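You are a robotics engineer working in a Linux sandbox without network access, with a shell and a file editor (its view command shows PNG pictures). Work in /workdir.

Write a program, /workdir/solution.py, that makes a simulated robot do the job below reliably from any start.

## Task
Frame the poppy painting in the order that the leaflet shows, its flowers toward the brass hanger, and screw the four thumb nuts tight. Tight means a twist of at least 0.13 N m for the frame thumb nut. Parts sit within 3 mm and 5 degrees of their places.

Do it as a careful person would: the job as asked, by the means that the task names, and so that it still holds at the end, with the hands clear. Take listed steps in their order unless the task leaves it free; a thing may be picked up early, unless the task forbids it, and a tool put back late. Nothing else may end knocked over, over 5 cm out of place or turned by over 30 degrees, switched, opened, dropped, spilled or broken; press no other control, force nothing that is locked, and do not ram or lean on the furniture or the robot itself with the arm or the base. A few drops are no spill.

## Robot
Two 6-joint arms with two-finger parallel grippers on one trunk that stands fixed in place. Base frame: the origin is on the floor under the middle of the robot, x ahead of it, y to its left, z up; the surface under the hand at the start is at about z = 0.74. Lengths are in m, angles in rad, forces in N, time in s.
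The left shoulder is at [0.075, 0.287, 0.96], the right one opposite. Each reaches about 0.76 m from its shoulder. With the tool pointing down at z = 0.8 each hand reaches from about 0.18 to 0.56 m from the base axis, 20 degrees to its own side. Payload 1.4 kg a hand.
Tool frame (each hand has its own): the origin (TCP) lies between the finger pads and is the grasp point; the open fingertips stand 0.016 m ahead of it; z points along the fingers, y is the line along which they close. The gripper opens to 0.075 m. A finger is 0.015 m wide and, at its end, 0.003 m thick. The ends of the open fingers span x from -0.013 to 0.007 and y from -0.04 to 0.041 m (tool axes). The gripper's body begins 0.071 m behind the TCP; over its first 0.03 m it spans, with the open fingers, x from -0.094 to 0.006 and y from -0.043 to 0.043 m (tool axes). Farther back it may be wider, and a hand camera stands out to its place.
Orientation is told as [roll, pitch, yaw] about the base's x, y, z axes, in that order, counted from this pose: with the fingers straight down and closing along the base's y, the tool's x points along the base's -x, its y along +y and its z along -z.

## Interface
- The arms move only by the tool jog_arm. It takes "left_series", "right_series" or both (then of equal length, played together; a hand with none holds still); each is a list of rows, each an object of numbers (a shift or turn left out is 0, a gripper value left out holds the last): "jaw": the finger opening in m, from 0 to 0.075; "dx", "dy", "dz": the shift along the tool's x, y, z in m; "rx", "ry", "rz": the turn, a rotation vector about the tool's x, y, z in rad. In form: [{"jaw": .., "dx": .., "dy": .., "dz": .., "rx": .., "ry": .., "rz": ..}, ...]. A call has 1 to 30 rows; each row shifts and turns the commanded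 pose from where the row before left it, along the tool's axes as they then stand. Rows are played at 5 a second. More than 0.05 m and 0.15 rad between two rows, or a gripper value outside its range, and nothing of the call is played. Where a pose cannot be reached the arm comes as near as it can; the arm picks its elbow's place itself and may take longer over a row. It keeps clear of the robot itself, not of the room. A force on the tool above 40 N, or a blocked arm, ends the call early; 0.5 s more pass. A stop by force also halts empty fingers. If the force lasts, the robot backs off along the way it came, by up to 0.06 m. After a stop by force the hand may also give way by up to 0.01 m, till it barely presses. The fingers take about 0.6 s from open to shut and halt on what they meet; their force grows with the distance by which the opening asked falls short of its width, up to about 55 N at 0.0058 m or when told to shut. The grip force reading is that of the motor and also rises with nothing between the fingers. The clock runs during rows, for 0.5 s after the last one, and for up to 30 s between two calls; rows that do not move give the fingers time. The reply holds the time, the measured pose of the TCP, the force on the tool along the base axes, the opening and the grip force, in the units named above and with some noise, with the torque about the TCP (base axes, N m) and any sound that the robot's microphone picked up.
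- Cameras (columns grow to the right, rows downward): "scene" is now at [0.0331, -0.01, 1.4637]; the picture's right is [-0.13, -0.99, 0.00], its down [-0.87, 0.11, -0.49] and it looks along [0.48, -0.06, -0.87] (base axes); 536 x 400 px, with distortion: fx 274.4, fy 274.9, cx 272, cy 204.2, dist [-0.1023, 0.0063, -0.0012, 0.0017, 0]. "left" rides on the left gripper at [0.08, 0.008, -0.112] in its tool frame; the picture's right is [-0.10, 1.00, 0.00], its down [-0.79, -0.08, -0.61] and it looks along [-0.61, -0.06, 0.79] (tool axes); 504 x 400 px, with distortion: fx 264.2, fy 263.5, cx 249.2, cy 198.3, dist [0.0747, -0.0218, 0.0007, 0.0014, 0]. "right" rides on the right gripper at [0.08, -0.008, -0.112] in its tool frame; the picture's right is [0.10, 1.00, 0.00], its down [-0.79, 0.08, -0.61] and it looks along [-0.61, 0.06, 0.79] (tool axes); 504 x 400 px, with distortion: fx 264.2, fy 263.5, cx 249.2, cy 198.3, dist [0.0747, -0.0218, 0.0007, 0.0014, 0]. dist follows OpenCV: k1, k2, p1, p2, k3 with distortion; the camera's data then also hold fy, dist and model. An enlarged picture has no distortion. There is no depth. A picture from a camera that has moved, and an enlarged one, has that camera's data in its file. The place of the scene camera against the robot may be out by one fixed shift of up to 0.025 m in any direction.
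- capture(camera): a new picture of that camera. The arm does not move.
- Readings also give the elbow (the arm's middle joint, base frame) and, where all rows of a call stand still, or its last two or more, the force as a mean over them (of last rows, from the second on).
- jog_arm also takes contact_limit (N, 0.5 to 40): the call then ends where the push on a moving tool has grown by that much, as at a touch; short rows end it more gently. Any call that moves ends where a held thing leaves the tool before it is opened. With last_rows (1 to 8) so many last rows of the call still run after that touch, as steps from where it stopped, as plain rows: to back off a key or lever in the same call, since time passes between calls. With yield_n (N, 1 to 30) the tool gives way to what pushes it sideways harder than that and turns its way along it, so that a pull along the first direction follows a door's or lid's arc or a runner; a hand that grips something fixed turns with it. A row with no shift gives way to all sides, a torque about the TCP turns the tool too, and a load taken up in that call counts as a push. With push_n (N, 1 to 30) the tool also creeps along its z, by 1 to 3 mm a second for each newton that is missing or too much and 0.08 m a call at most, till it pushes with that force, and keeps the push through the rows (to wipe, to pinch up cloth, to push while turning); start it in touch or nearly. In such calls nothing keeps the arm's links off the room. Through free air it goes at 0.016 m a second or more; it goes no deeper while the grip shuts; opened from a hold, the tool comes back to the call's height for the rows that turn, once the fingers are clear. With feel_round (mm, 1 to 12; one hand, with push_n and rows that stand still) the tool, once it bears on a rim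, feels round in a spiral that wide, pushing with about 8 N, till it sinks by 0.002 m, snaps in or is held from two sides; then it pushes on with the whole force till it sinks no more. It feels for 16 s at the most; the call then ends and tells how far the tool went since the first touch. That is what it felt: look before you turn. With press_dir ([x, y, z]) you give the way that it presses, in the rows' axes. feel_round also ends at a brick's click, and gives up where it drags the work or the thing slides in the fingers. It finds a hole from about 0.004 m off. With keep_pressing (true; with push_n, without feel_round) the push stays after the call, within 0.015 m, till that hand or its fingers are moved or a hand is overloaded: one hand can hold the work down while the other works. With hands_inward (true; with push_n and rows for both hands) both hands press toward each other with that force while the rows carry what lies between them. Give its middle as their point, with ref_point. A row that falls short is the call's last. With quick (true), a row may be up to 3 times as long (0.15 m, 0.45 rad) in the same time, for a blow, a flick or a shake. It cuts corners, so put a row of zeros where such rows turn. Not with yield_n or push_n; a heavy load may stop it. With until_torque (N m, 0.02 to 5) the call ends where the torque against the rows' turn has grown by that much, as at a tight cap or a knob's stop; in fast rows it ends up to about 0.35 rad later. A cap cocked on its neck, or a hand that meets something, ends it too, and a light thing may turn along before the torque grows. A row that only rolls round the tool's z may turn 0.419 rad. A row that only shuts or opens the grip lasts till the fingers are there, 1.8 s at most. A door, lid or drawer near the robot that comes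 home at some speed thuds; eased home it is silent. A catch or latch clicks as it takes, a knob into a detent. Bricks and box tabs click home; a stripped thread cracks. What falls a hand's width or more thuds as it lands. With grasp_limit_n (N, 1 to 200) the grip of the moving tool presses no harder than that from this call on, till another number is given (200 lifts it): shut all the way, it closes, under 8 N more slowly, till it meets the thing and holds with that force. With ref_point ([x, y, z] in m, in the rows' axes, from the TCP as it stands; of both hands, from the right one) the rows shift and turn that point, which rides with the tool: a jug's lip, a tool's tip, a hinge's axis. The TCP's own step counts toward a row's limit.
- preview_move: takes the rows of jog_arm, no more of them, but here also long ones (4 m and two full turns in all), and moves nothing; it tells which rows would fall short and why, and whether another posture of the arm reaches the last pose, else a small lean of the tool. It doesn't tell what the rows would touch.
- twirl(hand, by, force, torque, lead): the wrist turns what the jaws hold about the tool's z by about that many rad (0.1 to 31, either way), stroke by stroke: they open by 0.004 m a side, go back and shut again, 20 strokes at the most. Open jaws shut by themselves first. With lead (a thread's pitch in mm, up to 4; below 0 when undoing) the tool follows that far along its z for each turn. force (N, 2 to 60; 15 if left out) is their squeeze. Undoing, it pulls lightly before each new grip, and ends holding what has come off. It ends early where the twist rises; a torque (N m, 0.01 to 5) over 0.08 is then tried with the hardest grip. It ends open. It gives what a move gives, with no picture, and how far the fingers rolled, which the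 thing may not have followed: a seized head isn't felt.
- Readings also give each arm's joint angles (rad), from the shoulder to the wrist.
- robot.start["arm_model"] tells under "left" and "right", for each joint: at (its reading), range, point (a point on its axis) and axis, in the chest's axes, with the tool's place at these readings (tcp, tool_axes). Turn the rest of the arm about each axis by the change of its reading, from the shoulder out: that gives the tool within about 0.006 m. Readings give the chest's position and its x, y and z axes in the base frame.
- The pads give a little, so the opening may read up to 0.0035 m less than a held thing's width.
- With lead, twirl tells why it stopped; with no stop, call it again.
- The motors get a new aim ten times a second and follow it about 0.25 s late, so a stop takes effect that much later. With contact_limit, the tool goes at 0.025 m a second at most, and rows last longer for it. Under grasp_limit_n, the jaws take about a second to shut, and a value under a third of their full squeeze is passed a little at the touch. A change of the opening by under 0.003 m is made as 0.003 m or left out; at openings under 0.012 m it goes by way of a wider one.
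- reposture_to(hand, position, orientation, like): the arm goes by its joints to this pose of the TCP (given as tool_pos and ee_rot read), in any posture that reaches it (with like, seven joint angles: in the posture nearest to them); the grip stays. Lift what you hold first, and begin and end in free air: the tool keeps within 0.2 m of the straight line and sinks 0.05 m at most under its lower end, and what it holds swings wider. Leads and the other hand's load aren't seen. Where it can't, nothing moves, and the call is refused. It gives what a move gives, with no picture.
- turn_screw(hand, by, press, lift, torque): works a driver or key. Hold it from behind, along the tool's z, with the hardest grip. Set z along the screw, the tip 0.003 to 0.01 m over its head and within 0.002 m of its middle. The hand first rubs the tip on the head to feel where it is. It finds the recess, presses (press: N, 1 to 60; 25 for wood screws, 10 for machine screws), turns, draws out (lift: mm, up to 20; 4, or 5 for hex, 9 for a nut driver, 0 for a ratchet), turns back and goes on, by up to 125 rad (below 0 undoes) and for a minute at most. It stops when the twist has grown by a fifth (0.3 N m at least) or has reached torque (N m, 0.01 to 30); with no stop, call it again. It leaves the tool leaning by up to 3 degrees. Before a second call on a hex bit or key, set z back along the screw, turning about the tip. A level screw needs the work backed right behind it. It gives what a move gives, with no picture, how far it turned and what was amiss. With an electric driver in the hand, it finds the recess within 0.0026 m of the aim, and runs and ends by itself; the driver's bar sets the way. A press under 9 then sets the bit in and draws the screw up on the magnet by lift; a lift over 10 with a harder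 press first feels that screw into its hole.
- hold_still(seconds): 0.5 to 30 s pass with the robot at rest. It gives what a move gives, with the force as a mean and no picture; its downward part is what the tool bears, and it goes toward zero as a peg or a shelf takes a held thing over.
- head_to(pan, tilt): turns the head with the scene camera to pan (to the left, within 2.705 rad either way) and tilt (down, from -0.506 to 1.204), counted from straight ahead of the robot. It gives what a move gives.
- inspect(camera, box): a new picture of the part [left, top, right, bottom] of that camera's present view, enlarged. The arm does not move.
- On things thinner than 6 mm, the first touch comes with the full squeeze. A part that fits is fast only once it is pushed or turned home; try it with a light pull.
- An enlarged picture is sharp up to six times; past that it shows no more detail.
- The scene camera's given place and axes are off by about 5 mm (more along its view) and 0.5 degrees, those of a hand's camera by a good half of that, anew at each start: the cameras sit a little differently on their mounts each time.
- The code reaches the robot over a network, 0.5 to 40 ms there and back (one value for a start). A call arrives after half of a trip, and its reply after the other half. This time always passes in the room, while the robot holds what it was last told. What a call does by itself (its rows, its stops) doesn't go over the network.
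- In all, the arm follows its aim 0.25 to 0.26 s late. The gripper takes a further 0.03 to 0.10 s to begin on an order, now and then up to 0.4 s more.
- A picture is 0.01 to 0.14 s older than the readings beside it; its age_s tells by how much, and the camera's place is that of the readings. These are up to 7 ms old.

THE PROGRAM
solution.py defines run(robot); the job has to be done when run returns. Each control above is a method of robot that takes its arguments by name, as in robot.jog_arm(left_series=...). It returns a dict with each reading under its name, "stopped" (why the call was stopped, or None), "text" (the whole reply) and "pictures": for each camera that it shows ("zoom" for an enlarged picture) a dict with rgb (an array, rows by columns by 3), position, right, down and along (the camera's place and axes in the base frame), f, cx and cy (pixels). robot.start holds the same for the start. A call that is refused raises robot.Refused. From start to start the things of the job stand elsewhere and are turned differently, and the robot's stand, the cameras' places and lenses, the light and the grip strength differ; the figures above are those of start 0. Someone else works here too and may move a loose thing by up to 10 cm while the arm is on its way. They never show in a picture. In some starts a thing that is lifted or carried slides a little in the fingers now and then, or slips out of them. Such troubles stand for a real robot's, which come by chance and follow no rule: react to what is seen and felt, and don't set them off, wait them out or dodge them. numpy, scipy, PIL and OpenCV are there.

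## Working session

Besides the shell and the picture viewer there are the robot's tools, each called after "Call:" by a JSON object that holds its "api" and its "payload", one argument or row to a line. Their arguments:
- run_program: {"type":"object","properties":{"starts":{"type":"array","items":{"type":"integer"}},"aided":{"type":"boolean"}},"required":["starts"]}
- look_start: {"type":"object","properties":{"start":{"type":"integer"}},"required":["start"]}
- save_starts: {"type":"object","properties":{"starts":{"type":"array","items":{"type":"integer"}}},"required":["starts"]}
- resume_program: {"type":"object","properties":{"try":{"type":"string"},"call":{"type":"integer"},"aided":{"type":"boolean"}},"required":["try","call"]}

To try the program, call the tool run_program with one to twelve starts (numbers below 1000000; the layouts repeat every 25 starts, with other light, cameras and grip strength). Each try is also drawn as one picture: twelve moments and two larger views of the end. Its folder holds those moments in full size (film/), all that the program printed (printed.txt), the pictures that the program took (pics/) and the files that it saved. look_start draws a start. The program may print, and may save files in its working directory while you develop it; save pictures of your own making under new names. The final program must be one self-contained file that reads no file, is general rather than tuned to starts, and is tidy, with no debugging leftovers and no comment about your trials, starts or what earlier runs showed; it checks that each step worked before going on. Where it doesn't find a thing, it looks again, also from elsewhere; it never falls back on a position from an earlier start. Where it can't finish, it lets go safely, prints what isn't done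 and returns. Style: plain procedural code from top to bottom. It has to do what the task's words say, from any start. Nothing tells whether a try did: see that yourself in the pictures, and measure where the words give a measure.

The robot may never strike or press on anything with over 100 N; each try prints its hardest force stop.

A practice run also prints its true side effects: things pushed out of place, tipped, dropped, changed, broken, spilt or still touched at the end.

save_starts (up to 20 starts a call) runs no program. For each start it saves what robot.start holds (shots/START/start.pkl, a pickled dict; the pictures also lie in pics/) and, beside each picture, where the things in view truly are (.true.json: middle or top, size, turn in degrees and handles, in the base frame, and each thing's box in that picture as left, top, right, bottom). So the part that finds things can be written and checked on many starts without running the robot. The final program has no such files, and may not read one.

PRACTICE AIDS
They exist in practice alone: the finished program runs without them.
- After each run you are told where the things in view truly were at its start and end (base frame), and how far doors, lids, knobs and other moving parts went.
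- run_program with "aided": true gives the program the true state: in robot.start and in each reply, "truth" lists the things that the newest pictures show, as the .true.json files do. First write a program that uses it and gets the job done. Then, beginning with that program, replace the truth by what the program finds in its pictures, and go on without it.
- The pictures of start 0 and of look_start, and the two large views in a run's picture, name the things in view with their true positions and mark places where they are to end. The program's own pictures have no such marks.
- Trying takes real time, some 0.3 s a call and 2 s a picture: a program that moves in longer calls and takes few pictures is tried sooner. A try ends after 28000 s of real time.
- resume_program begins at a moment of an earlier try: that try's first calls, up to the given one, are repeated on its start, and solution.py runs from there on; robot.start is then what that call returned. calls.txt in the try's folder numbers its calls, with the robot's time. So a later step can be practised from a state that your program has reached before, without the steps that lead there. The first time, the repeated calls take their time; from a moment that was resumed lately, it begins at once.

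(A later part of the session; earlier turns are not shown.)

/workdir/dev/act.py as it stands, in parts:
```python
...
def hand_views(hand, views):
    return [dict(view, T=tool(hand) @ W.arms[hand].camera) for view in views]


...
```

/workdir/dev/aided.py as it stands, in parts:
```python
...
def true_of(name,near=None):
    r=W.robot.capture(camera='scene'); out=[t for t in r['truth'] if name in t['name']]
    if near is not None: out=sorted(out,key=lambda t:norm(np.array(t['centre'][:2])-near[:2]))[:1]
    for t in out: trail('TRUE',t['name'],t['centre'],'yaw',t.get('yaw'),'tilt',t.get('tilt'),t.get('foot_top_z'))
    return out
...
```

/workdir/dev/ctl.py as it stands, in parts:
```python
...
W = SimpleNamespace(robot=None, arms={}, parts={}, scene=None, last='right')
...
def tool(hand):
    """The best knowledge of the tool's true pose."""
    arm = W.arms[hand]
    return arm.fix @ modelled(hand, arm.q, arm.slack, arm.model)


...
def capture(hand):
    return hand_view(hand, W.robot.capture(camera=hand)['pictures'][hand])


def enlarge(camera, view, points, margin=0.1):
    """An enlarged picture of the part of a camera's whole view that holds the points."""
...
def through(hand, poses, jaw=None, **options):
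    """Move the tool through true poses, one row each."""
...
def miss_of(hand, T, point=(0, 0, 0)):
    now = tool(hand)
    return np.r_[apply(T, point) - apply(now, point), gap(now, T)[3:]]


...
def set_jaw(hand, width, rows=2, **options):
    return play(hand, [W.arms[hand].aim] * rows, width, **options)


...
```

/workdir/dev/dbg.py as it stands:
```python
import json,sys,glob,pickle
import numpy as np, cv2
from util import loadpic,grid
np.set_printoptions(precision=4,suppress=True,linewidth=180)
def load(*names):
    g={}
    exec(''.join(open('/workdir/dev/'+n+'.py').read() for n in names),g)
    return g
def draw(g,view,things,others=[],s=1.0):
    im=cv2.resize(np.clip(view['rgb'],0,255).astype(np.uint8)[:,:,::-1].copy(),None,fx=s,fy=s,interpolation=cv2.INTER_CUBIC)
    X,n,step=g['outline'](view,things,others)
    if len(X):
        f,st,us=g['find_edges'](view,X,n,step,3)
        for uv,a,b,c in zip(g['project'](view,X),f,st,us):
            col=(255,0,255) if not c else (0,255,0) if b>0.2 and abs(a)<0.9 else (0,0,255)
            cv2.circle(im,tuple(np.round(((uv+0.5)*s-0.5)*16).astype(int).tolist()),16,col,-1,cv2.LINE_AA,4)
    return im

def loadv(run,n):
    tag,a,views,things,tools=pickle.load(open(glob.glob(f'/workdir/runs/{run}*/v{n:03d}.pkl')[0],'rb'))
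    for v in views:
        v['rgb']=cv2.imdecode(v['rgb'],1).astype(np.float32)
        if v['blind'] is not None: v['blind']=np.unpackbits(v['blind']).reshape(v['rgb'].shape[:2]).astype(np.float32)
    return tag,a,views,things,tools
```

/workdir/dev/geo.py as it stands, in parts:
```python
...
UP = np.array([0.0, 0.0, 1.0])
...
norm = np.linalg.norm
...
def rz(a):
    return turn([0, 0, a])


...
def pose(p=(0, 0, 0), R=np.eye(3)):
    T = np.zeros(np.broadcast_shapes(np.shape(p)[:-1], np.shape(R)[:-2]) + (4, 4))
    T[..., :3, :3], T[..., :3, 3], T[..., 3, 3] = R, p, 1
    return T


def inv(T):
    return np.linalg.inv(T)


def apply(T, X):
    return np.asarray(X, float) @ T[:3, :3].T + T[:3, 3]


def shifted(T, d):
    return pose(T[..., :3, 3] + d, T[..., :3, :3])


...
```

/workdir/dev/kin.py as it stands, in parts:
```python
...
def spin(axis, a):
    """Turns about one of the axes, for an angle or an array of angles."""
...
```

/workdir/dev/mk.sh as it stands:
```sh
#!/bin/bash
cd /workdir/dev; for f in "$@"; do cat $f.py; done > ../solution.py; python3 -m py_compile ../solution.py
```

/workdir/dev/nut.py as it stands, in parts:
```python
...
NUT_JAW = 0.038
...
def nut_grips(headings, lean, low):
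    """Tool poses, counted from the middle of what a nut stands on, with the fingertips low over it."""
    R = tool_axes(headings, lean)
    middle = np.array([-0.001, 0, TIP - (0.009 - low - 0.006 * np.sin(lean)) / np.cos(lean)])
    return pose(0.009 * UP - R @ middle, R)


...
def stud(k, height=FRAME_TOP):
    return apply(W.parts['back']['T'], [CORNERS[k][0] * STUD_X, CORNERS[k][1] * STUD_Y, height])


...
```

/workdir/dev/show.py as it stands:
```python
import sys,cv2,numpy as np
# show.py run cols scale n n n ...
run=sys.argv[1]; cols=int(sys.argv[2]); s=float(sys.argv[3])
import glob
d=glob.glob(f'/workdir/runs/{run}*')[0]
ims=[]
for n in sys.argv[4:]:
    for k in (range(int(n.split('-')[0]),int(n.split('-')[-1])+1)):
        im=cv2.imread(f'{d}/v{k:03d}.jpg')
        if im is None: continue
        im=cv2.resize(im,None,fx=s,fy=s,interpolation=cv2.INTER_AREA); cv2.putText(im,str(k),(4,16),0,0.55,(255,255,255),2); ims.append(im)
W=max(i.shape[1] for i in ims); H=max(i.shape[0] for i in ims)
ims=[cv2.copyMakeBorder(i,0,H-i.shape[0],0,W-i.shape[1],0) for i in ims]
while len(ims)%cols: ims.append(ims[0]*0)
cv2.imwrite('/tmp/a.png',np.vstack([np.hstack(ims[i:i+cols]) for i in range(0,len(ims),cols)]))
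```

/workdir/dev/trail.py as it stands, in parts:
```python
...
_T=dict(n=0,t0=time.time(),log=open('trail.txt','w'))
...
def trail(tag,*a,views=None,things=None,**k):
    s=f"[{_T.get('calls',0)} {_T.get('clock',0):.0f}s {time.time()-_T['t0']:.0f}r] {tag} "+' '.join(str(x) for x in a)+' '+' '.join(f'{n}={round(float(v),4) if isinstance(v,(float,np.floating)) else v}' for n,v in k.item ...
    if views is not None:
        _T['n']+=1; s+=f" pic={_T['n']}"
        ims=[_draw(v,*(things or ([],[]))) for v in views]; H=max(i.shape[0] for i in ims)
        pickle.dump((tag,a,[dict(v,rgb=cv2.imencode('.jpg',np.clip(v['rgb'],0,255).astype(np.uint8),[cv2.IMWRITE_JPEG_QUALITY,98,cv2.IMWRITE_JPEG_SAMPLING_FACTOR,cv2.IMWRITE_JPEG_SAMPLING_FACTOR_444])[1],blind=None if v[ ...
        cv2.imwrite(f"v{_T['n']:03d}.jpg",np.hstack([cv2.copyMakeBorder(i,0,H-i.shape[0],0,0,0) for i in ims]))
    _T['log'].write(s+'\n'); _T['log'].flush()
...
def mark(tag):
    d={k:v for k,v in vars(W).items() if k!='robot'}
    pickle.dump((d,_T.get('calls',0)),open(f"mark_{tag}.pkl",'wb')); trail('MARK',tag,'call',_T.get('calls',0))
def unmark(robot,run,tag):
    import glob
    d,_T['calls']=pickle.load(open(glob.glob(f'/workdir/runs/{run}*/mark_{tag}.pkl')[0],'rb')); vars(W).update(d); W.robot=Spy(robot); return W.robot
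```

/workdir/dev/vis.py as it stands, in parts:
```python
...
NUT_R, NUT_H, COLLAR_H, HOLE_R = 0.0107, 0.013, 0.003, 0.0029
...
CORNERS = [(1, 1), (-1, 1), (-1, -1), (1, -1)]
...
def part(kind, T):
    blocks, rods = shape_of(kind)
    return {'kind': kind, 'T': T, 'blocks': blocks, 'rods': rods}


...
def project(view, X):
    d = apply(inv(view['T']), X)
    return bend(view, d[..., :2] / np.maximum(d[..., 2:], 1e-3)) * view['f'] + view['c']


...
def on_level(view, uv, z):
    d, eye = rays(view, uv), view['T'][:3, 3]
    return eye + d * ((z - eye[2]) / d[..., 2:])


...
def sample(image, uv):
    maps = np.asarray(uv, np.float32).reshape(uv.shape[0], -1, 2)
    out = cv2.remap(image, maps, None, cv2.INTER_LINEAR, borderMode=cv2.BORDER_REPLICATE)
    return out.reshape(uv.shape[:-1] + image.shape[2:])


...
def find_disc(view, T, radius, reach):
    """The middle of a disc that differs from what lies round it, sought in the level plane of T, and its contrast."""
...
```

```bash
cd /workdir/dev && cat p1.py p2.py p3.py layouts.py; cat ../shots/0/pics/*scene*.true.json | head -c 3000
```

```text
from dbg import *
from layouts import things
import time
g=load('geo','kin','vis','plan'); globals().update(g)
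KIND={'frame back':'back','poppy painting':'painting','red window mount':'red','cream window mount':'cream','gilt slip':'gilt','acrylic pane':'pane','walnut frame':'frame','frame thumb nut':'nut'}
def box(T,*b): return {'kind':'box','T':T,'blocks':np.array([block(*b,'unsure')]),'rods':np.zeros((0,6))}
def world(s):
    P={};k=0
    for t in things(s):
        if t['name'] in KIND:
            kind=name=KIND[t['name']]; T=flat(t['centre'][0],t['centre'][1],0.754 if kind in THICK else 0.74,np.radians(t['yaw']))
            if kind=='back': T=T@pose([0,-0.012,0])
            if kind=='nut': name=f'nut{k}'; k+=1
            P[name]=part(kind,T)
            if kind in THICK: P[name+' rest']=part('rest',shifted(T,[0,0,-0.014]))
    ymax=max(0.43,max(apply(P[n]['T'],[[i*a,j*b,0] for i,j in CORNERS])[:,1].max() for n,a,b in (('frame',.096,.076),('pane',.075,.055)))+0.02)
    P['plate']=box(pose(),-0.3,0.17,-0.43,0.43,0.7,0.90); P['wall']=box(pose(),-0.3,1,ymax,1,0.7,1.5)
    x=np.mean([P[n]['T'][0,3] for n in ('back','frame','painting')])+0.16
    P['leaflet']=box(pose([x,0,0.74],ry(0.45)),0,0.1,-0.25,0.21,0,0.3)
    return P
def options(P,kind,B,gone=()):
    th=[t for n,t in P.items() if n!=kind and n not in gone]
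    th2=[t for n,t in P.items() if n not in (kind,'back') and n not in gone]+[part('back',B)]
    out={}
    for h in SIDE:
        best=-9
        if kind in ('painting','pane'):
            G=pinch_grips(kind); a=pinch_picks(h,kind,G,P[kind]['T'],th)[0]
        else:
            G=border_grips(kind); a=border_picks(h,G,P[kind]['T'],th)
        ok=[x for x,v in zip(G,a) if v>0]
        for flip in ((0,) if kind=='painting' else (0,np.pi)) if ok else ():
            seat=B@flat(0,0,SEAT[kind],flip)
            b=pinch_places(h,kind,ok,seat,th2)[0] if kind in ('painting','pane') else border_picks(h,ok,shifted(seat,0.003*UP),th2)
            best=max(best,np.minimum(a[a>0],b).max())
        out[h]=(a.max(),best)
    return out
if __name__=='__main__':
  for s in range(25):
    t0=time.time(); P=world(s); line=f'{s:2d} '
    for i,kind in enumerate(LAYERS):
        o=options(P,kind,P['back']['T'],LAYERS[:i])
        line+=f"{kind[:5]} "+' '.join(f"{h[0]}{max(a,-.9):4.1f}/{max(b,-.9):4.1f}" if a>0 else f'{h[0]}    -    ' for h,(a,b) in o.items())+' | '
    print(line,f'{time.time()-t0:.0f}')
from p1 import *
for s in range(25):
    P=world(s); B=P['back']['T']
    st=apply(B,[[i*STUD_X,j*STUD_Y,0] for i,j in CORNERS])
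    d=lambda p,h: norm(p[:2]-shoulder(h)[:2])
    nuts=sorted([t['T'][:3,3] for n,t in P.items() if n.startswith('nut')],key=lambda p:d(p,'right'))
    print(f"{s:2d} back {B[0,3]:.2f} {B[1,3]:5.2f} {np.degrees(yaw_of(B)):5.0f} pnt {P['painting']['T'][0,3]:.2f} {P['painting']['T'][1,3]:5.2f} {np.degrees(yaw_of(P['painting']['T'])):5.0f} studs R",' '.join(f'{d(p,"right"):.2f}' for p in st),'best',' '.join(f'{min(d(p,"right"),d(p,"left")):.2f}' for p in st),'nuts',' '.join(f'({p[0]:.2f},{p[1]:.2f}){d(p,"right"):.3f}' for p in nuts))
from p1 import *
import cv2
ims=[]
for s in range(25):
    P=world(s); im=np.full((260,400,3),255,np.uint8)
    f=lambda X:np.stack([(0.55-X[...,1])*300,(0.9-X[...,0])*300],-1).astype(np.int32)
    for h in SIDE:
        cv2.circle(im,tuple(f(shoulder(h)).tolist()),int(.53*300),(220,220,220),1)
    for n,t in P.items():
        col={'back':(0,0,0),'painting':(255,0,255),'frame':(0,80,160),'red':(0,0,255),'pane':(0,160,0),'gilt':(0,190,220),'cream':(160,160,160)}.get(n,(200,120,0))
        for b in solids(t)[:2 if n=='back' else 9]:
            cv2.polylines(im,[f(apply(t['T'],[[b[0],b[1],0],[b[3],b[1],0],[b[3],b[4],0],[b[0],b[4],0]]))],True,col,1)
        if n=='painting': cv2.line(im,*[tuple(p.tolist()) for p in f(apply(t['T'],[[0,0,0],[0,.07,0]]))],col,2)
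    for t in things(s):
        if t['name'] not in KIND and 'rest' not in t['name']: cv2.circle(im,tuple(f(np.array(t['centre'])).tolist()),6,(0,200,0),-1)
    cv2.putText(im,str(s),(40,20),0,.6,(0,0,0),2); ims.append(im[:230])
cv2.imwrite('/tmp/a.png',np.vstack([np.hstack(ims[i:i+5]) for i in range(0,25,5)]))
import json,glob,numpy as np
def things(s):
    out=[]
    for d in (s,s+25):
      for f in glob.glob(f'/workdir/shots/{d}/pics/*.true.json'):
        t=json.load(open(f)); t=t.get('things',t) if isinstance(t,dict) else t
        for x in t:
            if 'centre' in x and not any(y['name']==x['name'] and np.hypot(*(np.array(y['centre'])-x['centre'])[:2])<0.01 for y in out): out.append(x)
    return out
{"time_s": 0.0, "things": [{"name": "frame back", "centre": [0.507, -0.05, 0.763], "size": [0.192, 0.176, 0.045], "yaw": -95.0, "tilt": 0, "foot_top_z": [0.74, 0.785], "box": [232, 157, 298, 206]}, {"name": "poppy painting", "centre": [0.457, -0.283, 0.755], "size": [0.15, 0.11, 0.003], "yaw": -73.0, "tilt": 0, "foot_top_z": [0.754, 0.757], "box": [312, 162, 373, 207]}, {"name": "red window mount", "centre": [0.321, 0.05, 0.755], "size": [0.15, 0.11, 0.003], "yaw": -91.0, "tilt": 0, "foot_top_z": [0.754, 0.757], "box": [207, 218, 265, 261]}, {"name": "cream window mount", "centre": [0.285, -0.331, 0.755], "size": [0.15, 0.11, 0.003], "yaw": -80.0, "tilt": 0, "foot_top_z": [0.754, 0.757], "box": [342, 210, 408, 261]}, {"name": "gilt slip", "centre": [0.282, -0.134, 0.755], "size": [0.15, 0.11, 0.003], "yaw": -94.0, "tilt": 0, "foot_top_z": [0.754, 0.757], "box": [276, 224, 336, 266]}, {"name": "acrylic pane", "centre": [0.293, 0.231, 0.755], "size": [0.15, 0.11, 0.002], "yaw": -92.0, "tilt": 0, "foot_top_z": [0.754, 0.756], "box": [137, 234, 197, 280]}, {"name": "walnut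 frame", "centre": [0.504, 0.232, 0.746], "size": [0.192, 0.152, 0.012], "yaw": 67.0, "tilt": 0, "foot_top_z": [0.74, 0.752], "box": [133, 163, 204, 221]}, {"name": "frame thumb nut", "centre": [0.618, -0.473, 0.746], "size": [0.022, 0.022, 0.013], "yaw": -17.0, "tilt": 0, "foot_top_z": [0.74, 0.753], "box": [380, 137, 387, 144]}, {"name": "frame thumb nut", "centre": [0.641, -0.182, 0.746], "size": [0.022, 0.022, 0.013], "yaw": -132.0, "tilt": 0, "foot_top_z": [0.74, 0.753], "box": [296, 139, 302, 146]}, {"name": "frame thumb nut", "centre": [0.597, -0.321, 0.746], "size": [0.022, 0.022, 0.013], "yaw": -159.0, "tilt": 0, "foot_top_z": [0.74, 0.753]}, {"name": "sheet rest", "centre": [0.282, -0.134, 0.747], "size": [0.086, 0.106, 0.014], "yaw": -94.0, "tilt": 0, "foot_top_z": [0.74, 0.754], "box": [287, 228, 324, 266]}, {"name": "sheet rest", "centre": [0.285, -0.331, 0.747], "size": [0.086, 0.106, 0.014], "yaw": -80.0, "tilt": 0, "foot_top_z": [0.74, 0.754], "box": [353, 219, 395, 258]}, {"name": "sheet rest", "centre": [0.457, -0.283, 0.747], "size": [0.086, 0.106, 0.014], "yaw": -73.0, "tilt": 0, "foot_top_z": [0.74, 0.754]}, {"name": "sheet rest", "centre": [0.321, 0.05, 0.747], "size": [0.086, 0.106, 0.014], "yaw": -91.0, "tilt": 0, "foot_top_z": [0.74, 0.754], "box": [220, 225, 253, 261]}, {"name": "sheet rest", "centre": [0.293, 0.231, 0.747], "size": [0.086, 0.106, 0.014], "yaw": -92.0, "tilt": 0, "foot_top_z": [0.74, 0.754], "box": [150, 237, 187, 279]}, {"name": "red tube", "centre": [0.313, -0.539, 0.748], "size": [0.088, 0.028, 0.02], "yaw": -5.0, "tilt": 10, "foot_top_z": [0.733, 0.763], "box": [431, 203, 446, 233]}]}
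```

```bash
cd /workdir/dev && grep -l twirl exp*.py; grep -E "refit nut" ../runs/026_start24/trail.txt | tail -14 | cut -c1-150; python3 p2.py
```

```text
exp6.py
exp7.py
[396 428s 138r] refit nut3 [-1.03  0.75 -0.23 -0.   -0.   -0.  ] share=0.4496 count=59 pic=58
[404 439s 152r] refit nut3 [ 0.63 -0.48  0.6   0.    0.   -0.  ] share=0.471 count=76 pic=60
[412 449s 167r] refit nut3 [ 0.19 -0.11  0.45 -0.   -0.   -0.  ] share=0.473 count=72 pic=62
[420 459s 183r] refit nut3 [-0.26 -0.16  0.49 -0.   -0.   -0.  ] share=0.4965 count=71 pic=64
[428 470s 204r] refit nut3 [-0.48 -0.13  0.12 -0.   -0.   -0.  ] share=0.4638 count=65 pic=66
[436 480s 226r] refit nut3 [-0.07 -0.06  0.62 -0.   -0.   -0.  ] share=0.4341 count=56 pic=68
[444 490s 247r] refit nut3 [-0.04  0.02  0.33 -0.    0.   -0.  ] share=0.4769 count=62 pic=70
[452 500s 275r] refit nut3 [ 0.23 -0.09  0.99  0.   -0.   -0.  ] share=0.6393 count=78 pic=72
[460 510s 301r] refit nut3 [ 0.68 -0.06  0.43 -0.    0.   -0.  ] share=0.5984 count=73 pic=74
[468 520s 328r] refit nut3 [ 0.25 -0.19  0.17 -0.    0.   -0.  ] share=0.6393 count=78 pic=76
[476 530s 350r] refit nut3 [ 0.31 -0.21  0.38 -0.    0.   -0.  ] share=0.5645 count=70 pic=78
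[484 541s 371r] refit nut3 [-0.03 -0.59 -0.71  0.   -0.   -0.  ] share=0.5426 count=70 pic=80
[492 552s 391r] refit nut3 [ 0.34  0.28 -0.77 -0.   -0.   -0.  ] share=0.4565 count=63 pic=82
[500 562s 411r] refit nut3 [ 0.15 -0.1   0.81  0.   -0.   -0.  ] share=0.5159 count=65 pic=84
 0 back 0.50 -0.05   -95 pnt 0.46 -0.28   -73 studs R 0.52 0.61 0.51 0.40 best 0.52 0.57 0.46 0.40 nuts (0.60,-0.32)0.537 (0.62,-0.47)0.584 (0.64,-0.18)0.593 (0.72,-0.36)0.658
 1 back 0.42  0.13   -96 pnt 0.44 -0.13   -88 studs R 0.54 0.67 0.60 0.45 best 0.49 0.44 0.31 0.38 nuts (0.32,-0.18)0.287 (0.38,-0.32)0.322 (0.45,-0.02)0.479 (0.55,-0.23)0.492
 2 back 0.49 -0.04    86 pnt 0.47 -0.28  -102 studs R 0.52 0.41 0.52 0.61 best 0.45 0.41 0.52 0.57 nuts (0.22,-0.29)0.160 (0.45,-0.49)0.439 (0.57,-0.40)0.516 (0.60,-0.23)0.540
 3 back 0.50  0.08  -136 pnt 0.51 -0.16  -116 studs R 0.51 0.68 0.67 0.50 best 0.51 0.58 0.47 0.41 nuts (0.33,-0.31)0.274 (0.48,-0.30)0.425 (0.55,-0.34)0.490 (0.62,-0.17)0.578
 4 back 0.53  0.13   -91 pnt 0.52 -0.19   -80 studs R 0.63 0.74 0.66 0.53 best 0.59 0.54 0.41 0.47 nuts (0.34,-0.34)0.278 (0.57,-0.30)0.507 (0.59,-0.06)0.581 (0.64,-0.07)0.621
 5 back 0.51  0.10   -96 pnt 0.49 -0.17   -89 studs R 0.59 0.71 0.63 0.50 best 0.58 0.54 0.41 0.46 nuts (0.49,-0.38)0.433 (0.53,-0.30)0.467 (0.61,-0.25)0.555 (0.60,-0.04)0.598
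 6 back 0.58 -0.05   -91 pnt 0.59 -0.26   -91 studs R 0.60 0.67 0.56 0.48 best 0.60 0.64 0.53 0.48 nuts (0.46,-0.44)0.427 (0.49,-0.27)0.430 (0.51,-0.46)0.474 (0.68,-0.24)0.620
 7 back 0.62  0.08    78 pnt 0.65 -0.16   -88 studs R 0.70 0.57 0.67 0.79 best 0.53 0.56 0.67 0.66 nuts (0.32,-0.29)0.258 (0.52,-0.25)0.465 (0.56,-0.42)0.513 (0.75,-0.30)0.687
 8 back 0.52 -0.03  -101 pnt 0.56 -0.26  -119 studs R 0.54 0.64 0.55 0.43 best 0.54 0.60 0.48 0.43 nuts (0.44,-0.23)0.388 (0.45,-0.46)0.424 (0.53,-0.45)0.490 (0.71,-0.31)0.649
 9 back 0.44  0.11   -98 pnt 0.41 -0.14  -111 studs R 0.53 0.66 0.60 0.45 best 0.51 0.47 0.34 0.40 nuts (0.35,-0.31)0.286 (0.54,-0.27)0.483 (0.52,-0.09)0.505 (0.58,-0.38)0.531
10 back 0.58 -0.02   162 pnt 0.55 -0.26   -90 studs R 0.48 0.61 0.69 0.59 best 0.48 0.61 0.68 0.51 nuts (0.46,-0.25)0.401 (0.51,-0.40)0.463 (0.56,-0.40)0.511 (0.66,-0.18)0.613
11 back 0.59 -0.01   172 pnt 0.59 -0.31   -96 studs R 0.50 0.64 0.71 0.58 best 0.50 0.64 0.68 0.51 nuts (0.50,-0.37)0.442 (0.51,-0.44)0.476 (0.57,-0.20)0.524 (0.71,-0.53)0.688
12 back 0.54  0.06   -84 pnt 0.59 -0.15   -96 studs R 0.62 0.70 0.60 0.50 best 0.62 0.55 0.43 0.50 nuts (0.39,-0.34)0.331 (0.55,-0.32)0.485 (0.66,-0.36)0.604 (0.73,-0.25)0.672
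13 back 0.48 -0.03   -89 pnt 0.48 -0.25   -88 studs R 0.52 0.60 0.50 0.40 best 0.52 0.55 0.44 0.40 nuts (0.39,-0.28)0.330 (0.56,-0.39)0.505 (0.64,-0.36)0.583 (0.68,-0.29)0.618
14 back 0.51 -0.05   -92 pnt 0.51 -0.28  -102 studs R 0.53 0.61 0.51 0.41 best 0.53 0.58 0.46 0.41 nuts (0.27,-0.35)0.214 (0.27,-0.17)0.248 (0.56,-0.40)0.510 (0.69,-0.41)0.643
15 back 0.59  0.10  -163 pnt 0.61 -0.15   -95 studs R 0.56 0.73 0.77 0.61 best 0.55 0.68 0.61 0.46 nuts (0.48,-0.22)0.426 (0.50,-0.27)0.437 (0.55,-0.29)0.485 (0.57,-0.36)0.512
16 back 0.50 -0.03   -18 pnt 0.51 -0.30   -97 studs R 0.63 0.53 0.42 0.54 best 0.62 0.45 0.42 0.54 nuts (0.41,-0.31)0.353 (0.41,-0.42)0.376 (0.45,-0.47)0.424 (0.47,-0.52)0.464
17 back 0.50  0.11   -72 pnt 0.48 -0.14   -90 studs R 0.63 0.70 0.59 0.51 best 0.58 0.48 0.37 0.50 nuts (0.27,-0.12)0.280 (0.41,-0.35)0.350 (0.58,-0.04)0.577 (0.66,-0.28)0.596
18 back 0.47 -0.04   -93 pnt 0.53 -0.29   -88 studs R 0.50 0.58 0.49 0.38 best 0.50 0.54 0.43 0.38 nuts (0.43,-0.18)0.388 (0.49,-0.44)0.452 (0.55,-0.43)0.510 (0.62,-0.26)0.559
19 back 0.56  0.08   112 pnt 0.55 -0.17   -58 studs R 0.59 0.54 0.67 0.71 best 0.44 0.54 0.65 0.54 nuts (0.28,-0.22)0.235 (0.42,-0.36)0.364 (0.57,-0.35)0.516 (0.77,-0.29)0.707
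20 back 0.51  0.09   -92 pnt 0.59 -0.11   -99 studs R 0.59 0.70 0.61 0.49 best 0.59 0.53 0.40 0.48 nuts (0.46,-0.10)0.441 (0.53,-0.33)0.468 (0.54,-0.24)0.479 (0.60,-0.29)0.542
21 back 0.41  0.02   -89 pnt 0.41 -0.19  -103 studs R 0.48 0.58 0.49 0.37 best 0.48 0.46 0.35 0.37 nuts (0.33,-0.42)0.300 (0.44,-0.34)0.380 (0.57,-0.05)0.568 (0.65,-0.28)0.593
22 back 0.47 -0.05   -98 pnt 0.55 -0.30  -110 studs R 0.49 0.58 0.49 0.37 best 0.49 0.56 0.44 0.37 nuts (0.41,-0.45)0.380 (0.44,-0.23)0.383 (0.42,-0.50)0.411 (0.48,-0.51)0.464
23 back 0.47  0.13    65 pnt 0.42 -0.09   -80 studs R 0.66 0.50 0.54 0.70 best 0.39 0.38 0.51 0.51 nuts (0.42,-0.24)0.367 (0.48,-0.23)0.422 (0.56,-0.17)0.516 (0.55,-0.05)0.550
24 back 0.48 -0.02   -89 pnt 0.52 -0.28   -91 studs R 0.53 0.61 0.51 0.41 best 0.53 0.54 0.43 0.41 nuts (0.44,-0.40)0.393 (0.53,-0.40)0.475 (0.57,-0.17)0.527 (0.63,-0.00)0.645
```

```bash
cd /workdir/dev && python3 show.py 026 3 0.9 57 58 62 68 76 78; cat exp7.py | head -30
```

```text
def run(robot):
    robot=unmark(robot,'012','down3'); h='right'; s=np.array([0.418,-0.108]); box=[185,105,311,205]
    brief('push',robot.jog_arm(right_series=[{}]*8,push_n=3)); true_of('nut',s); zoom(h,box)
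    for k in range(2):
        brief('turn',robot.jog_arm(right_series=[{'rz':0.15}]*5,push_n=3)); true_of('nut',s); true_of('back'); zoom(h,box)
    for k in range(4):
        brief('twirl',robot.twirl(hand=h,by=6.0,lead=1.0,torque=0.2)); true_of('nut',s); true_of('back'); zoom(h,box)
```

View /tmp/a.png

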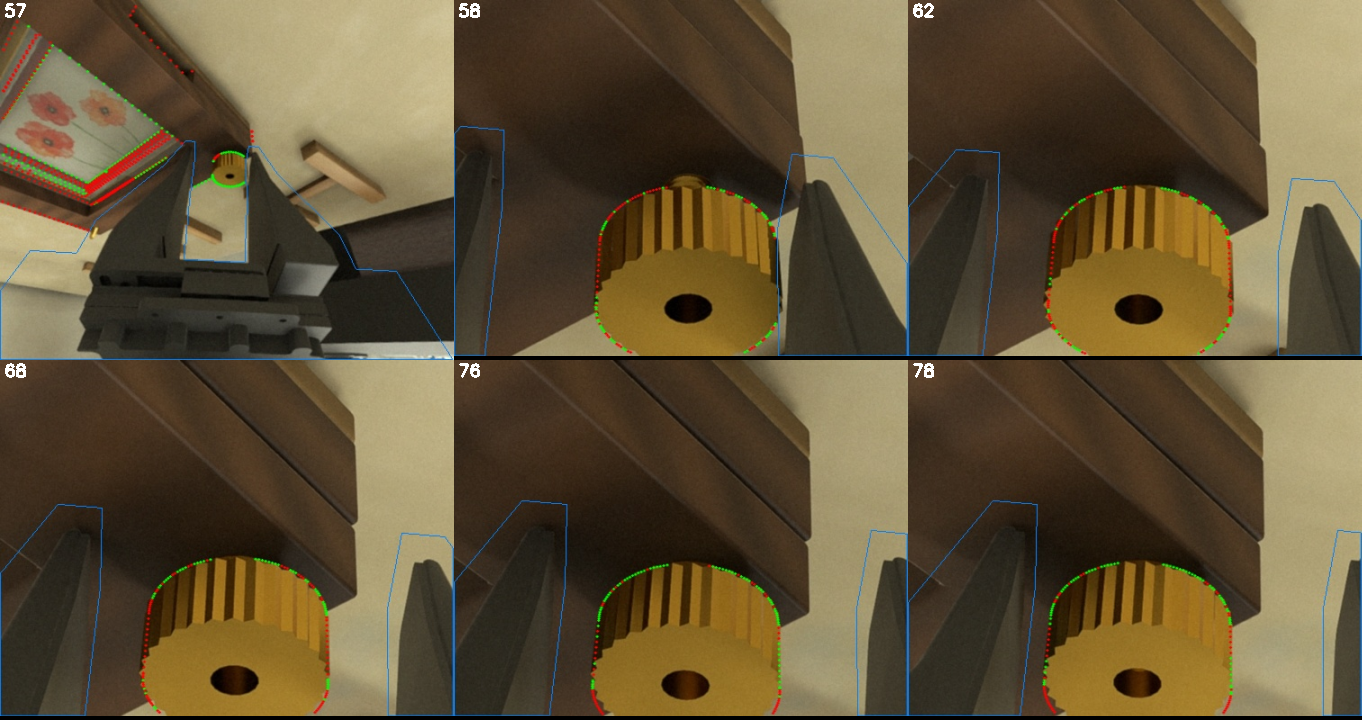

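```bash
cd /workdir/dev && cat > exp21.py <<'EOF'
def run(robot):
    unmark(robot,'026_start24','on'); keep=(W.parts,W.arms['right'].fix)
    robot=unmark(robot,'026_start24','s9'); h='right'; a=W.arms[h]; W.parts,a.fix=keep
    n,k=list(W.mounted.items())[0]
    lean,hi,lo=0.26,2.399,-1.44
    C=stud(k); e=np.zeros(2)
    def at(hd): 
        R=spin(2,hd)
        return shifted(nut_grips(hd,lean,0.003),C+R[...,:2]@e)
    def arc(p,q,step): return at(np.linspace(p,q,int(abs(p-q)/step)+2)[1:])
    whole=capture(h)
    def look(hd):
        top=C+NUT_H*UP
        v=enlarge(h,hand_views(h,[whole])[0],apply(at(np.array(hd))@inv(nut_grips(hd,lean,0.003)),[[0.02*i,0.02*j,NUT_H] for i,j in CORNERS]),0)
        hole,c=find_disc(v,pose(top),HOLE_R,0.012)
        want=apply(tool(h)@inv(nut_grips(hd,lean,0.003)),NUT_H*UP)
        hole=on_level(v,project(v,hole),want[2])
        d=hole-want
        trail('look',hd,d*1000,(rz(-hd)@d)*1000,contrast=c,miss=miss_of(h,at(np.array(hd)))*1000,views=[v],things=([part('nut',pose(hole-NUT_H*UP))],[]))
        return d[:2]
    for it in range(3):
        through(h,arc(lo,hi,0.36),NUT_JAW,quick=True); d1=look(hi)
        through(h,arc(hi,lo,0.36),NUT_JAW,quick=True); d2=look(lo)
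        A=np.vstack([np.hstack([np.eye(2),rz(x)[:2,:2]]) for x in (hi,lo)])
        s=np.linalg.solve(A,np.r_[d1,d2]); C[:2]+=s[:2]; e+=s[2:]; trail('fit',s*1000)
    mark('centred')
    now=lo
    for force in (8,12,16,24,35):
        through(h,arc(now,1.2,0.36),NUT_JAW,quick=True); through(h,arc(1.2,0.9,0.1)); look(0.9); now=0.9
        set_jaw(h,0.0,6,grasp_limit_n=force)
        for j in range(4):
            through(h,arc(now,now-0.2,0.04)); now-=0.2; r=_T['last']
            t=[t for t in true_of('zzz')]
            tr=_T['truth']; nut=min([t for t in tr if 'nut' in t['name']],key=lambda t:norm(np.array(t['centre'][:2])-C[:2])); b=[t for t in tr if 'back' in t['name']][0]
            trail('TURN',force,now,np.array(r['right_moment']),a.force,a.jaw,r['right_grip_force'],(a.aim-a.q)*1000,'nut',nut['yaw'],nut['centre'],'back',b['yaw'],b['centre'])
        set_jaw(h,NUT_JAW,2)
EOF
./mk.sh geo kin vis ctl plan act lay nut trail aided exp21
```

```text
(no output)
```

Call:
{"api": "resume_program", "payload": {
  "try": "026_start24",
  "call": 473,
  "aided": true
}}

```text
start 24: the program ran to its end; ended at 614 s after 78 calls; force stops 0; side effects: none; picture: runs/027_start24/film.png
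truly, at the start (base frame, m): frame back middle [0.494, -0.022, 0.763], turned -89.0 degrees; poppy painting middle [0.518, -0.281, 0.755], turned -91.0 degrees; red window mount middle [0.325, 0.062, 0.755], turned -88.0 degrees; cream window mount middle [0.33, -0.32, 0.755], turned -94.0 degrees; gilt slip middle [0.303, -0.121, 0.755], turned -76.0 degrees; acrylic pane middle [0.278, 0.232, 0.755], turned -88.0 degrees; walnut frame middle [0.537, 0.26, 0.746], turned -59.0 degrees; frame thumb nut middle [0.57, -0.169, 0.746], turned 73.0 degrees; frame thumb nut middle [0.525, -0.398, 0.746], turned 31.0 degrees; frame thumb nut middle [0.633, -0.003, 0.746], turned -169.0 degrees; frame thumb nut middle [0.441, -0.397, 0.746], turned -45.0 degrees; sheet rest middle [0.33, -0.32, 0.747], turned -94.0 degrees; sheet rest middle [0.278, 0.232, 0.747], turned -88.0 degrees; sheet rest middle [0.303, -0.121, 0.747], turned -76.0 degrees; sheet rest middle [0.518, -0.281, 0.747], turned -91.0 degrees; sheet rest middle [0.325, 0.062, 0.747], turned -88.0 degrees
truly, at the end (base frame, m): frame back middle [0.49, -0.026, 0.763], turned -91.0 degrees; poppy painting middle [0.479, -0.026, 0.749], turned -91.0 degrees; red window mount middle [0.479, -0.026, 0.752], turned -91.0 degrees; cream window mount middle [0.479, -0.026, 0.755], turned -91.0 degrees; gilt slip middle [0.479, -0.026, 0.758], turned -91.0 degrees; acrylic pane middle [0.479, -0.026, 0.761], turned -91.0 degrees; walnut frame middle [0.478, -0.026, 0.769], turned -91.0 degrees; frame thumb nut middle [0.57, -0.169, 0.746], turned 73.0 degrees; frame thumb nut middle [0.633, -0.003, 0.746], turned -169.0 degrees; frame thumb nut middle [0.412, -0.111, 0.782], turned -16.0 degrees; sheet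 rest middle [0.303, -0.121, 0.747], turned -76.0 degrees; sheet rest middle [0.517, -0.281, 0.747], turned -91.0 degrees; sheet rest middle [0.325, 0.062, 0.747], turned -88.0 degrees; sheet rest middle [0.33, -0.32, 0.747], turned -94.0 degrees; sheet rest middle [0.278, 0.231, 0.747], turned -87.0 degrees; framing leaflet middle [0.772, -0.014, 0.873], turned -92.0 degrees
truly, parts that move: white box right front ear turns from 90 (shut) to 0 (open) degrees: -0 at the start, -0 to -0 on the way, -0 at the end; white box inner wall turns from 90 (shut) to 0 (open) degrees: -0 at the start, -0 to -0 on the way, -0 at the end; white box wall top turns from 90 (shut) to 0 (open) degrees: -0 at the start, -0 to -0 on the way, -0 at the end
```

```bash
cd /workdir/runs/027_start24 && cut -c1-230 trail.txt
```

```text
[476 530s 387r] look 2.399 [-8.56  0.6   0.  ] [6.71 5.34 0.  ] contrast=2.6354 miss=[ 1.2   1.96  1.54  8.82 -5.11  4.4 ] pic=1
[478 533s 393r] look -1.44 [ -2.93 -11.41   0.  ] [10.93 -4.39  0.  ] contrast=2.0356 miss=[ 1.21 -1.01  1.55 -4.63 -7.33 -1.12] pic=2
[478 533s 393r] fit [-3.56 -4.38  7.05 -0.29] 
[480 536s 399r] look 2.399 [-0.47 -1.42  0.  ] [-0.61  1.36  0.  ] contrast=2.3166 miss=[-0.48  0.69  1.51  5.79 -1.17  1.84] pic=3
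[482 539s 404r] look -1.44 [0.18 2.69 0.  ] [-2.65  0.53  0.  ] contrast=1.9941 miss=[ 1.31  1.28  1.07 -0.67 -7.48  8.64] pic=4
[482 539s 404r] fit [-0.89  0.76 -1.78  1.32] 
[484 542s 409r] look 2.399 [ 1.52 -0.49  0.  ] [-1.45 -0.66  0.  ] contrast=2.4485 miss=[ 1.92 -0.07  1.71  5.03 -3.33 -3.36] pic=5
[486 544s 414r] look -1.44 [ 1.02 -2.7   0.  ] [2.81 0.66 0.  ] contrast=2.0542 miss=[ 2.3  -0.48  1.94 -4.44 -5.85  0.32] pic=6
[486 544s 414r] fit [ 1.67 -1.69  0.92 -0.78] 
[486 544s 414r] MARK centred call 486 
[489 548s 420r] look 0.9 [-2.29 -2.11  0.  ] [-3.08  0.48  0.  ] contrast=2.0449 miss=[-0.89 -2.74  1.47 -4.89  2.59  0.77] pic=7
[492 552s 432r] TURN 8 0.7 [0.   0.09 0.12] [5.1 1.3 0.9] 0.0201 5.9 [-0.63 -9.23 -1.33  7.93 17.2  12.  ] nut -8.0 [0.418, -0.106, 0.782] back -90.0 [0.495, -0.021, 0.763] 
[493 555s 438r] stopped right why=stopped in row 6 (right hand): the held thing left the tool; the commanded pose is now the measured one
[494 555s 438r] TURN 8 0.49999999999999994 [ 0.   -0.09  0.03] [-0.8  0.   0.2] 0.0 44.0 [0. 0. 0. 0. 0. 0.] nut -8.0 [0.416, -0.106, 0.782] back -90.0 [0.493, -0.022, 0.763] 
[496 556s 443r] TURN 8 0.29999999999999993 [ 0.04 -0.07  0.09] [-1.5  0.4  0.2] 0.0 43.9 [-4.04 -0.72 -3.44 42.1  19.64  5.33] nut -8.0 [0.416, -0.106, 0.782] back -90.0 [0.493, -0.022, 0.763] 
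[498 558s 448r] TURN 8 0.09999999999999992 [ 0.11 -0.03  0.11] [-5.3 -2.7  1.4] 0.0 43.5 [-1.84 13.18  1.23 29.45 15.27  5.3 ] nut -8.0 [0.416, -0.106, 0.782] back -90.0 [0.493, -0.022, 0.763] 
[502 562s 453r] look 0.9 [-5.58  1.38  0.  ] [-2.39  5.22  0.  ] contrast=2.0224 miss=[-0.12  0.75  1.21  3.8  -0.62 -6.4 ] pic=8
[505 567s 465r] TURN 12 0.7 [0.1  0.09 0.22] [0.7 0.2 0.4] 0.0206 14.4 [  0.34 -13.58   3.04  -8.69  17.44  24.89] nut -12.0 [0.415, -0.107, 0.782] back -91.0 [0.493, -0.022, 0.763] 
[506 569s 471r] stopped right why=stopped in row 6 (right hand): the held thing left the tool; the commanded pose is now the measured one
[507 569s 471r] TURN 12 0.49999999999999994 [0.07 0.01 0.1 ] [ 2.1 -0.1 -1.9] 0.0 0.1 [0. 0. 0. 0. 0. 0.] nut -13.0 [0.413, -0.106, 0.782] back -91.0 [0.492, -0.023, 0.763] 
[508 569s 472r] stopped right why=stopped in row 1 (right hand): the held thing left the tool; the commanded pose is now the measured one
[509 569s 473r] TURN 12 0.29999999999999993 [ 0.09 -0.02  0.09] [-2.1 -0.6 -1. ] 0.0 0.1 [0. 0. 0. 0. 0. 0.] nut -13.0 [0.413, -0.106, 0.782] back -91.0 [0.492, -0.023, 0.763] 
[511 571s 478r] TURN 12 0.09999999999999992 [ 0.09 -0.01  0.12] [ 0.4  1.6 -1.7] 0.0 0.1 [-4.97  1.15 -5.06 27.55  6.25  7.55] nut -13.0 [0.413, -0.106, 0.782] back -91.0 [0.492, -0.023, 0.763] 
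[515 575s 484r] look 0.9 [-7.06  1.99  0.  ] [-2.83  6.77  0.  ] contrast=1.9044 miss=[ 1.45  0.81  1.52  5.27  2.3  -0.66] pic=9
[518 580s 497r] TURN 16 0.7 [0.04 0.12 0.27] [4.2 2.7 0.2] 0.0201 15.0 [  2.27 -11.77   0.39  -9.35  22.42  19.12] nut -13.0 [0.412, -0.106, 0.782] back -92.0 [0.491, -0.023, 0.763] 
[520 582s 502r] TURN 16 0.49999999999999994 [ 0.05 -0.03  0.09] [ 3.6  1.6 -2.8] 0.0121 0.0 [  1.7  -11.99   2.27  18.91  11.2    9.29] nut -13.0 [0.412, -0.106, 0.782] back -92.0 [0.491, -0.023, 0.763] 
[521 582s 503r] stopped right why=stopped in row 1 (right hand): the held thing left the tool; the commanded pose is now the measured one
[522 582s 504r] TURN 16 0.29999999999999993 [ 0.11 -0.06  0.1 ] [-2.2 -0.1 -1.1] 0.0003 0.0 [0. 0. 0. 0. 0. 0.] nut -13.0 [0.411, -0.106, 0.782] back -92.0 [0.491, -0.023, 0.763] 
[524 584s 509r] TURN 16 0.09999999999999992 [0.03 0.02 0.1 ] [-2.5 -1.5  0.7] 0.0002 0.2 [-2.31 10.98 -0.58 19.9  11.89 13.51] nut -13.0 [0.411, -0.106, 0.782] back -92.0 [0.491, -0.023, 0.763] 
[528 588s 514r] look 0.9 [-8.01 -0.21  0.  ] [-5.14  6.14  0.  ] contrast=1.9437 miss=[ 1.23 -0.53  1.17  0.62 -6.39 -2.16] pic=10
[530 593s 527r] stopped right why=stopped in row 6 (right hand): the held thing left the tool; the commanded pose is now the measured one
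[531 593s 527r] TURN 24 0.7 [ 0.05 -0.05  0.  ] [-0.6  0.4 -0.4] 0.0 43.8 [0. 0. 0. 0. 0. 0.] nut -13.0 [0.412, -0.109, 0.782] back -91.0 [0.491, -0.025, 0.763] 
[533 595s 533r] TURN 24 0.49999999999999994 [ 0.11 -0.07  0.07] [ 0.3  0.8 -1.2] 0.0 43.9 [-6.69  0.48  0.43 36.71 12.24  0.46] nut -13.0 [0.412, -0.109, 0.782] back -91.0 [0.491, -0.025, 0.763] 
[535 596s 537r] TURN 24 0.29999999999999993 [ 0.08 -0.1   0.04] [-0.7 -1.  -2.2] 0.0 43.9 [-3.08  0.72 -8.58 33.4  10.17  6.22] nut -13.0 [0.412, -0.109, 0.782] back -91.0 [0.491, -0.025, 0.763] 
[537 598s 542r] TURN 24 0.09999999999999992 [ 0.06 -0.05  0.06] [-3.6 -2.1  0.4] 0.0 43.7 [-1.06 15.2  -5.44 23.38  7.9   6.58] nut -13.0 [0.412, -0.109, 0.782] back -91.0 [0.491, -0.025, 0.763] 
[541 602s 546r] look 0.9 [-7.97 -2.04  0.  ] [-6.55  4.98  0.  ] contrast=1.9844 miss=[ 0.51 -0.13  0.94 -1.23 -3.48 -2.89] pic=11
[543 607s 558r] stopped right why=stopped in row 6 (right hand): the held thing left the tool; the commanded pose is now the measured one
[544 607s 559r] TURN 35 0.7 [ 0.    0.01 -0.03] [-0.4 -0.7  0.5] 0.0 0.0 [0. 0. 0. 0. 0. 0.] nut -16.0 [0.413, -0.11, 0.782] back -91.0 [0.491, -0.026, 0.763] 
[546 609s 563r] TURN 35 0.49999999999999994 [ 0.1  -0.04  0.09] [ 0.8  1.4 -1.5] 0.0 0.1 [ -5.96 -10.81   5.97  33.55   4.56   3.98] nut -16.0 [0.413, -0.11, 0.782] back -91.0 [0.491, -0.026, 0.763] 
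[548 610s 568r] TURN 35 0.29999999999999993 [ 0.06 -0.08  0.05] [ 3.9  2.7 -0.9] 0.0 0.0 [-3.86 -9.39  4.32 34.58  5.83  9.37] nut -16.0 [0.413, -0.11, 0.782] back -91.0 [0.491, -0.026, 0.763] 
[550 612s 573r] TURN 35 0.09999999999999992 [ 0.03 -0.07 -0.02] [-6.  -2.6  1. ] 0.0 0.1 [-0.92 17.   -4.2  16.46  2.74  8.24] nut -16.0 [0.413, -0.11, 0.782] back -91.0 [0.49, -0.026, 0.763] 
```

```bash
cd /workdir/dev && python3 show.py 027 4 0.7 1-11
```

```text
(no output)
```

View /tmp/a.png

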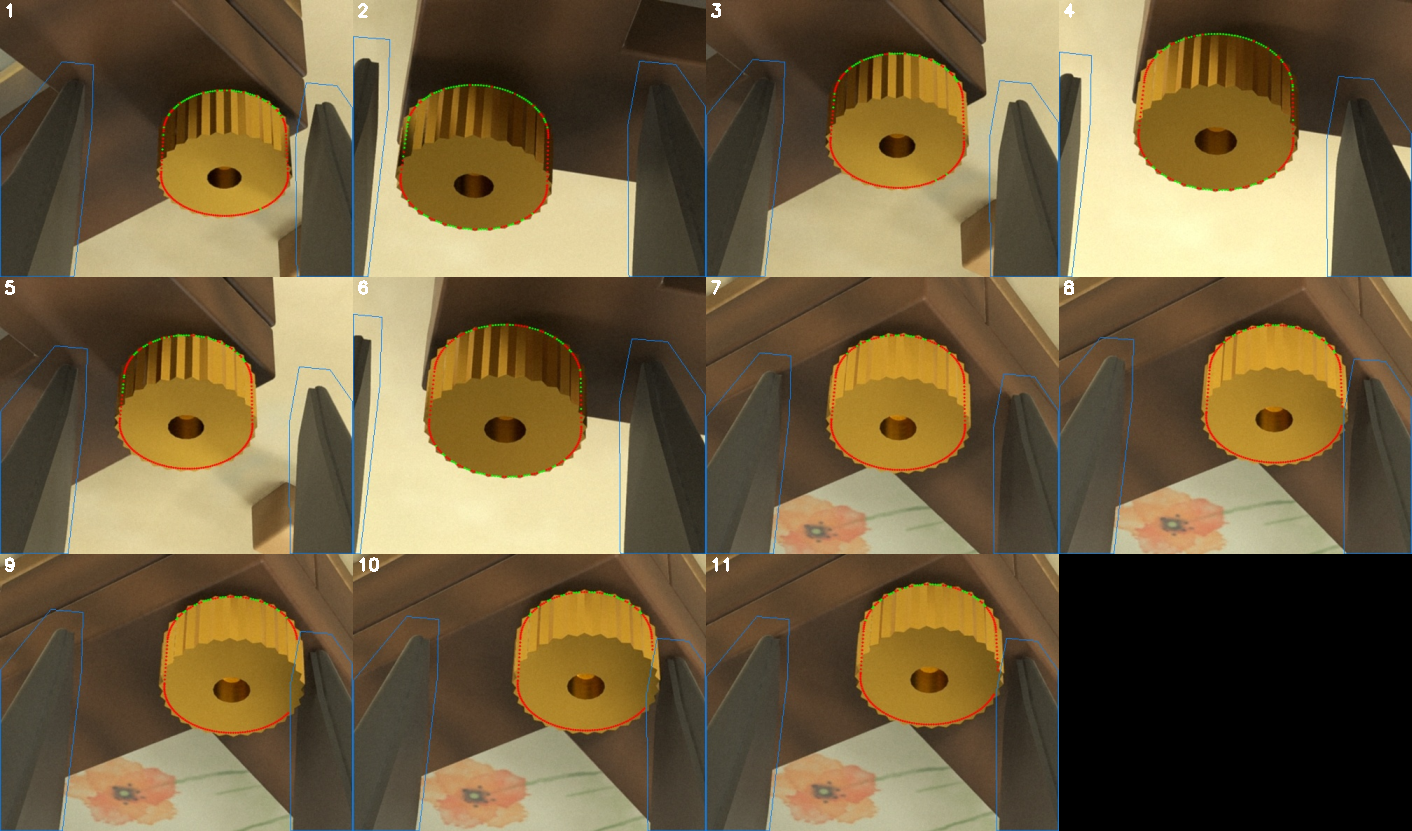

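```bash
cd /workdir/dev && cat > t15.py <<'EOF'
from dbg import *
g=load('geo','kin','vis'); globals().update(g)
ims=[]
for n in range(1,12):
    tag,a,views,things,tools=loadv('027',n); v=views[0]
    hole=things[0][0]['T'][:3,3]+NUT_H*UP
    r=np.arange(0.008,0.0135,0.00005); ph=np.linspace(0,2*np.pi,360,endpoint=False)
    X=hole+r[:,None,None]*np.stack([np.cos(ph),np.sin(ph),0*ph],-1)[None]
    im=sample(v['rgb'],project(v,X))
    L=np.log(im+6); E=norm(L[4:]-L[:-4],axis=2); rr=r[2:-2]
    E=E/(E.max(0)+0.1)
    prof=(E**2).mean(1); pk=np.maximum(prof-0.5*prof.max(),0)
    rm=(pk*rr).sum()/pk.sum()
    edge=rr[E.argmax(0)]; ok=np.abs(edge-rm)<0.0008
    eye=v['T'][:3,3]; d=norm(hole-eye)
    T=tools['right'][0]
    p=eye+(hole-eye)*0.01065/rm
    print(n,'mean r %.2f'%(rm*1000),'pct',np.percentile(edge[ok],[3,50,97])*1000,ok.mean().round(2),'dist %.1f'%(d*1000),'top in tool',apply(inv(T),hole)*1000,apply(inv(T),p)*1000)
    if n in(2,3,7,9): ims.append(cv2.resize(im[::-1,:,::-1],None,fx=3,fy=1.5))
print(apply(inv(load('geo','kin','vis','ctl','plan','nut')['nut_grips'](0.,0.26,0.003)),NUT_H*UP)*1000)
cv2.imwrite('/tmp/a.png',np.vstack(ims))
EOF
python3 t15.py
```

```text
1 mean r 11.22 pct [10.85   11.2    11.7245] 0.88 dist 154.5 top in tool [-8.477   5.374  10.0773] [-3.8764  4.7823  3.6943]
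2 mean r 10.99 pct [10.6  11.   11.65] 0.82 dist 157.3 top in tool [-12.5924  -4.4037  11.0998] [-9.661  -4.4599  7.1785]
3 mean r 11.21 pct [10.85 11.2  11.65] 0.93 dist 148.6 top in tool [-1.4325  1.3627  8.1725] [2.7222 0.9838 2.0144]
4 mean r 11.00 pct [10.627 11.05  11.55 ] 0.89 dist 147.1 top in tool [0.5341 0.5039 7.6408] [3.0972 0.2916 3.7665]
5 mean r 11.24 pct [10.9   11.25  11.652] 0.92 dist 147.9 top in tool [-0.6235 -0.6584  7.9455] [ 3.6737 -0.9485  1.5255]
6 mean r 11.04 pct [10.65   11.1    11.6275] 0.88 dist 151.2 top in tool [-4.7478  0.6584  9.0268] [-1.7003  0.4159  4.6532]
7 mean r 11.41 pct [11.05 11.45 12.  ] 0.89 dist 146.7 top in tool [0.9415 0.4778 7.515 ] [ 6.2842  0.0348 -0.5935]
8 mean r 11.36 pct [11.0315 11.4    11.9685] 0.89 dist 147.6 top in tool [0.2465 5.2388 7.7149] [5.35   4.5205 0.023 ]
9 mean r 11.36 pct [11.   11.35 11.9 ] 0.89 dist 147.3 top in tool [0.6946 6.7679 7.5699] [ 5.7213  5.9615 -0.0393]
10 mean r 11.38 pct [11.05  11.4   11.961] 0.91 dist 145.6 top in tool [2.9377 6.1542 7.0539] [ 8.001   5.3583 -0.796 ]
11 mean r 11.38 pct [11.   11.4  11.95] 0.91 dist 144.5 top in tool [4.2986 4.9963 6.6649] [ 9.2268  4.2818 -1.0853]
[-2.0283  0.      8.3219][ WARN:0@0.506] global loadsave.cpp:1063 imwrite_ Unsupported depth image for selected encoder is fallbacked to CV_8U.
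```

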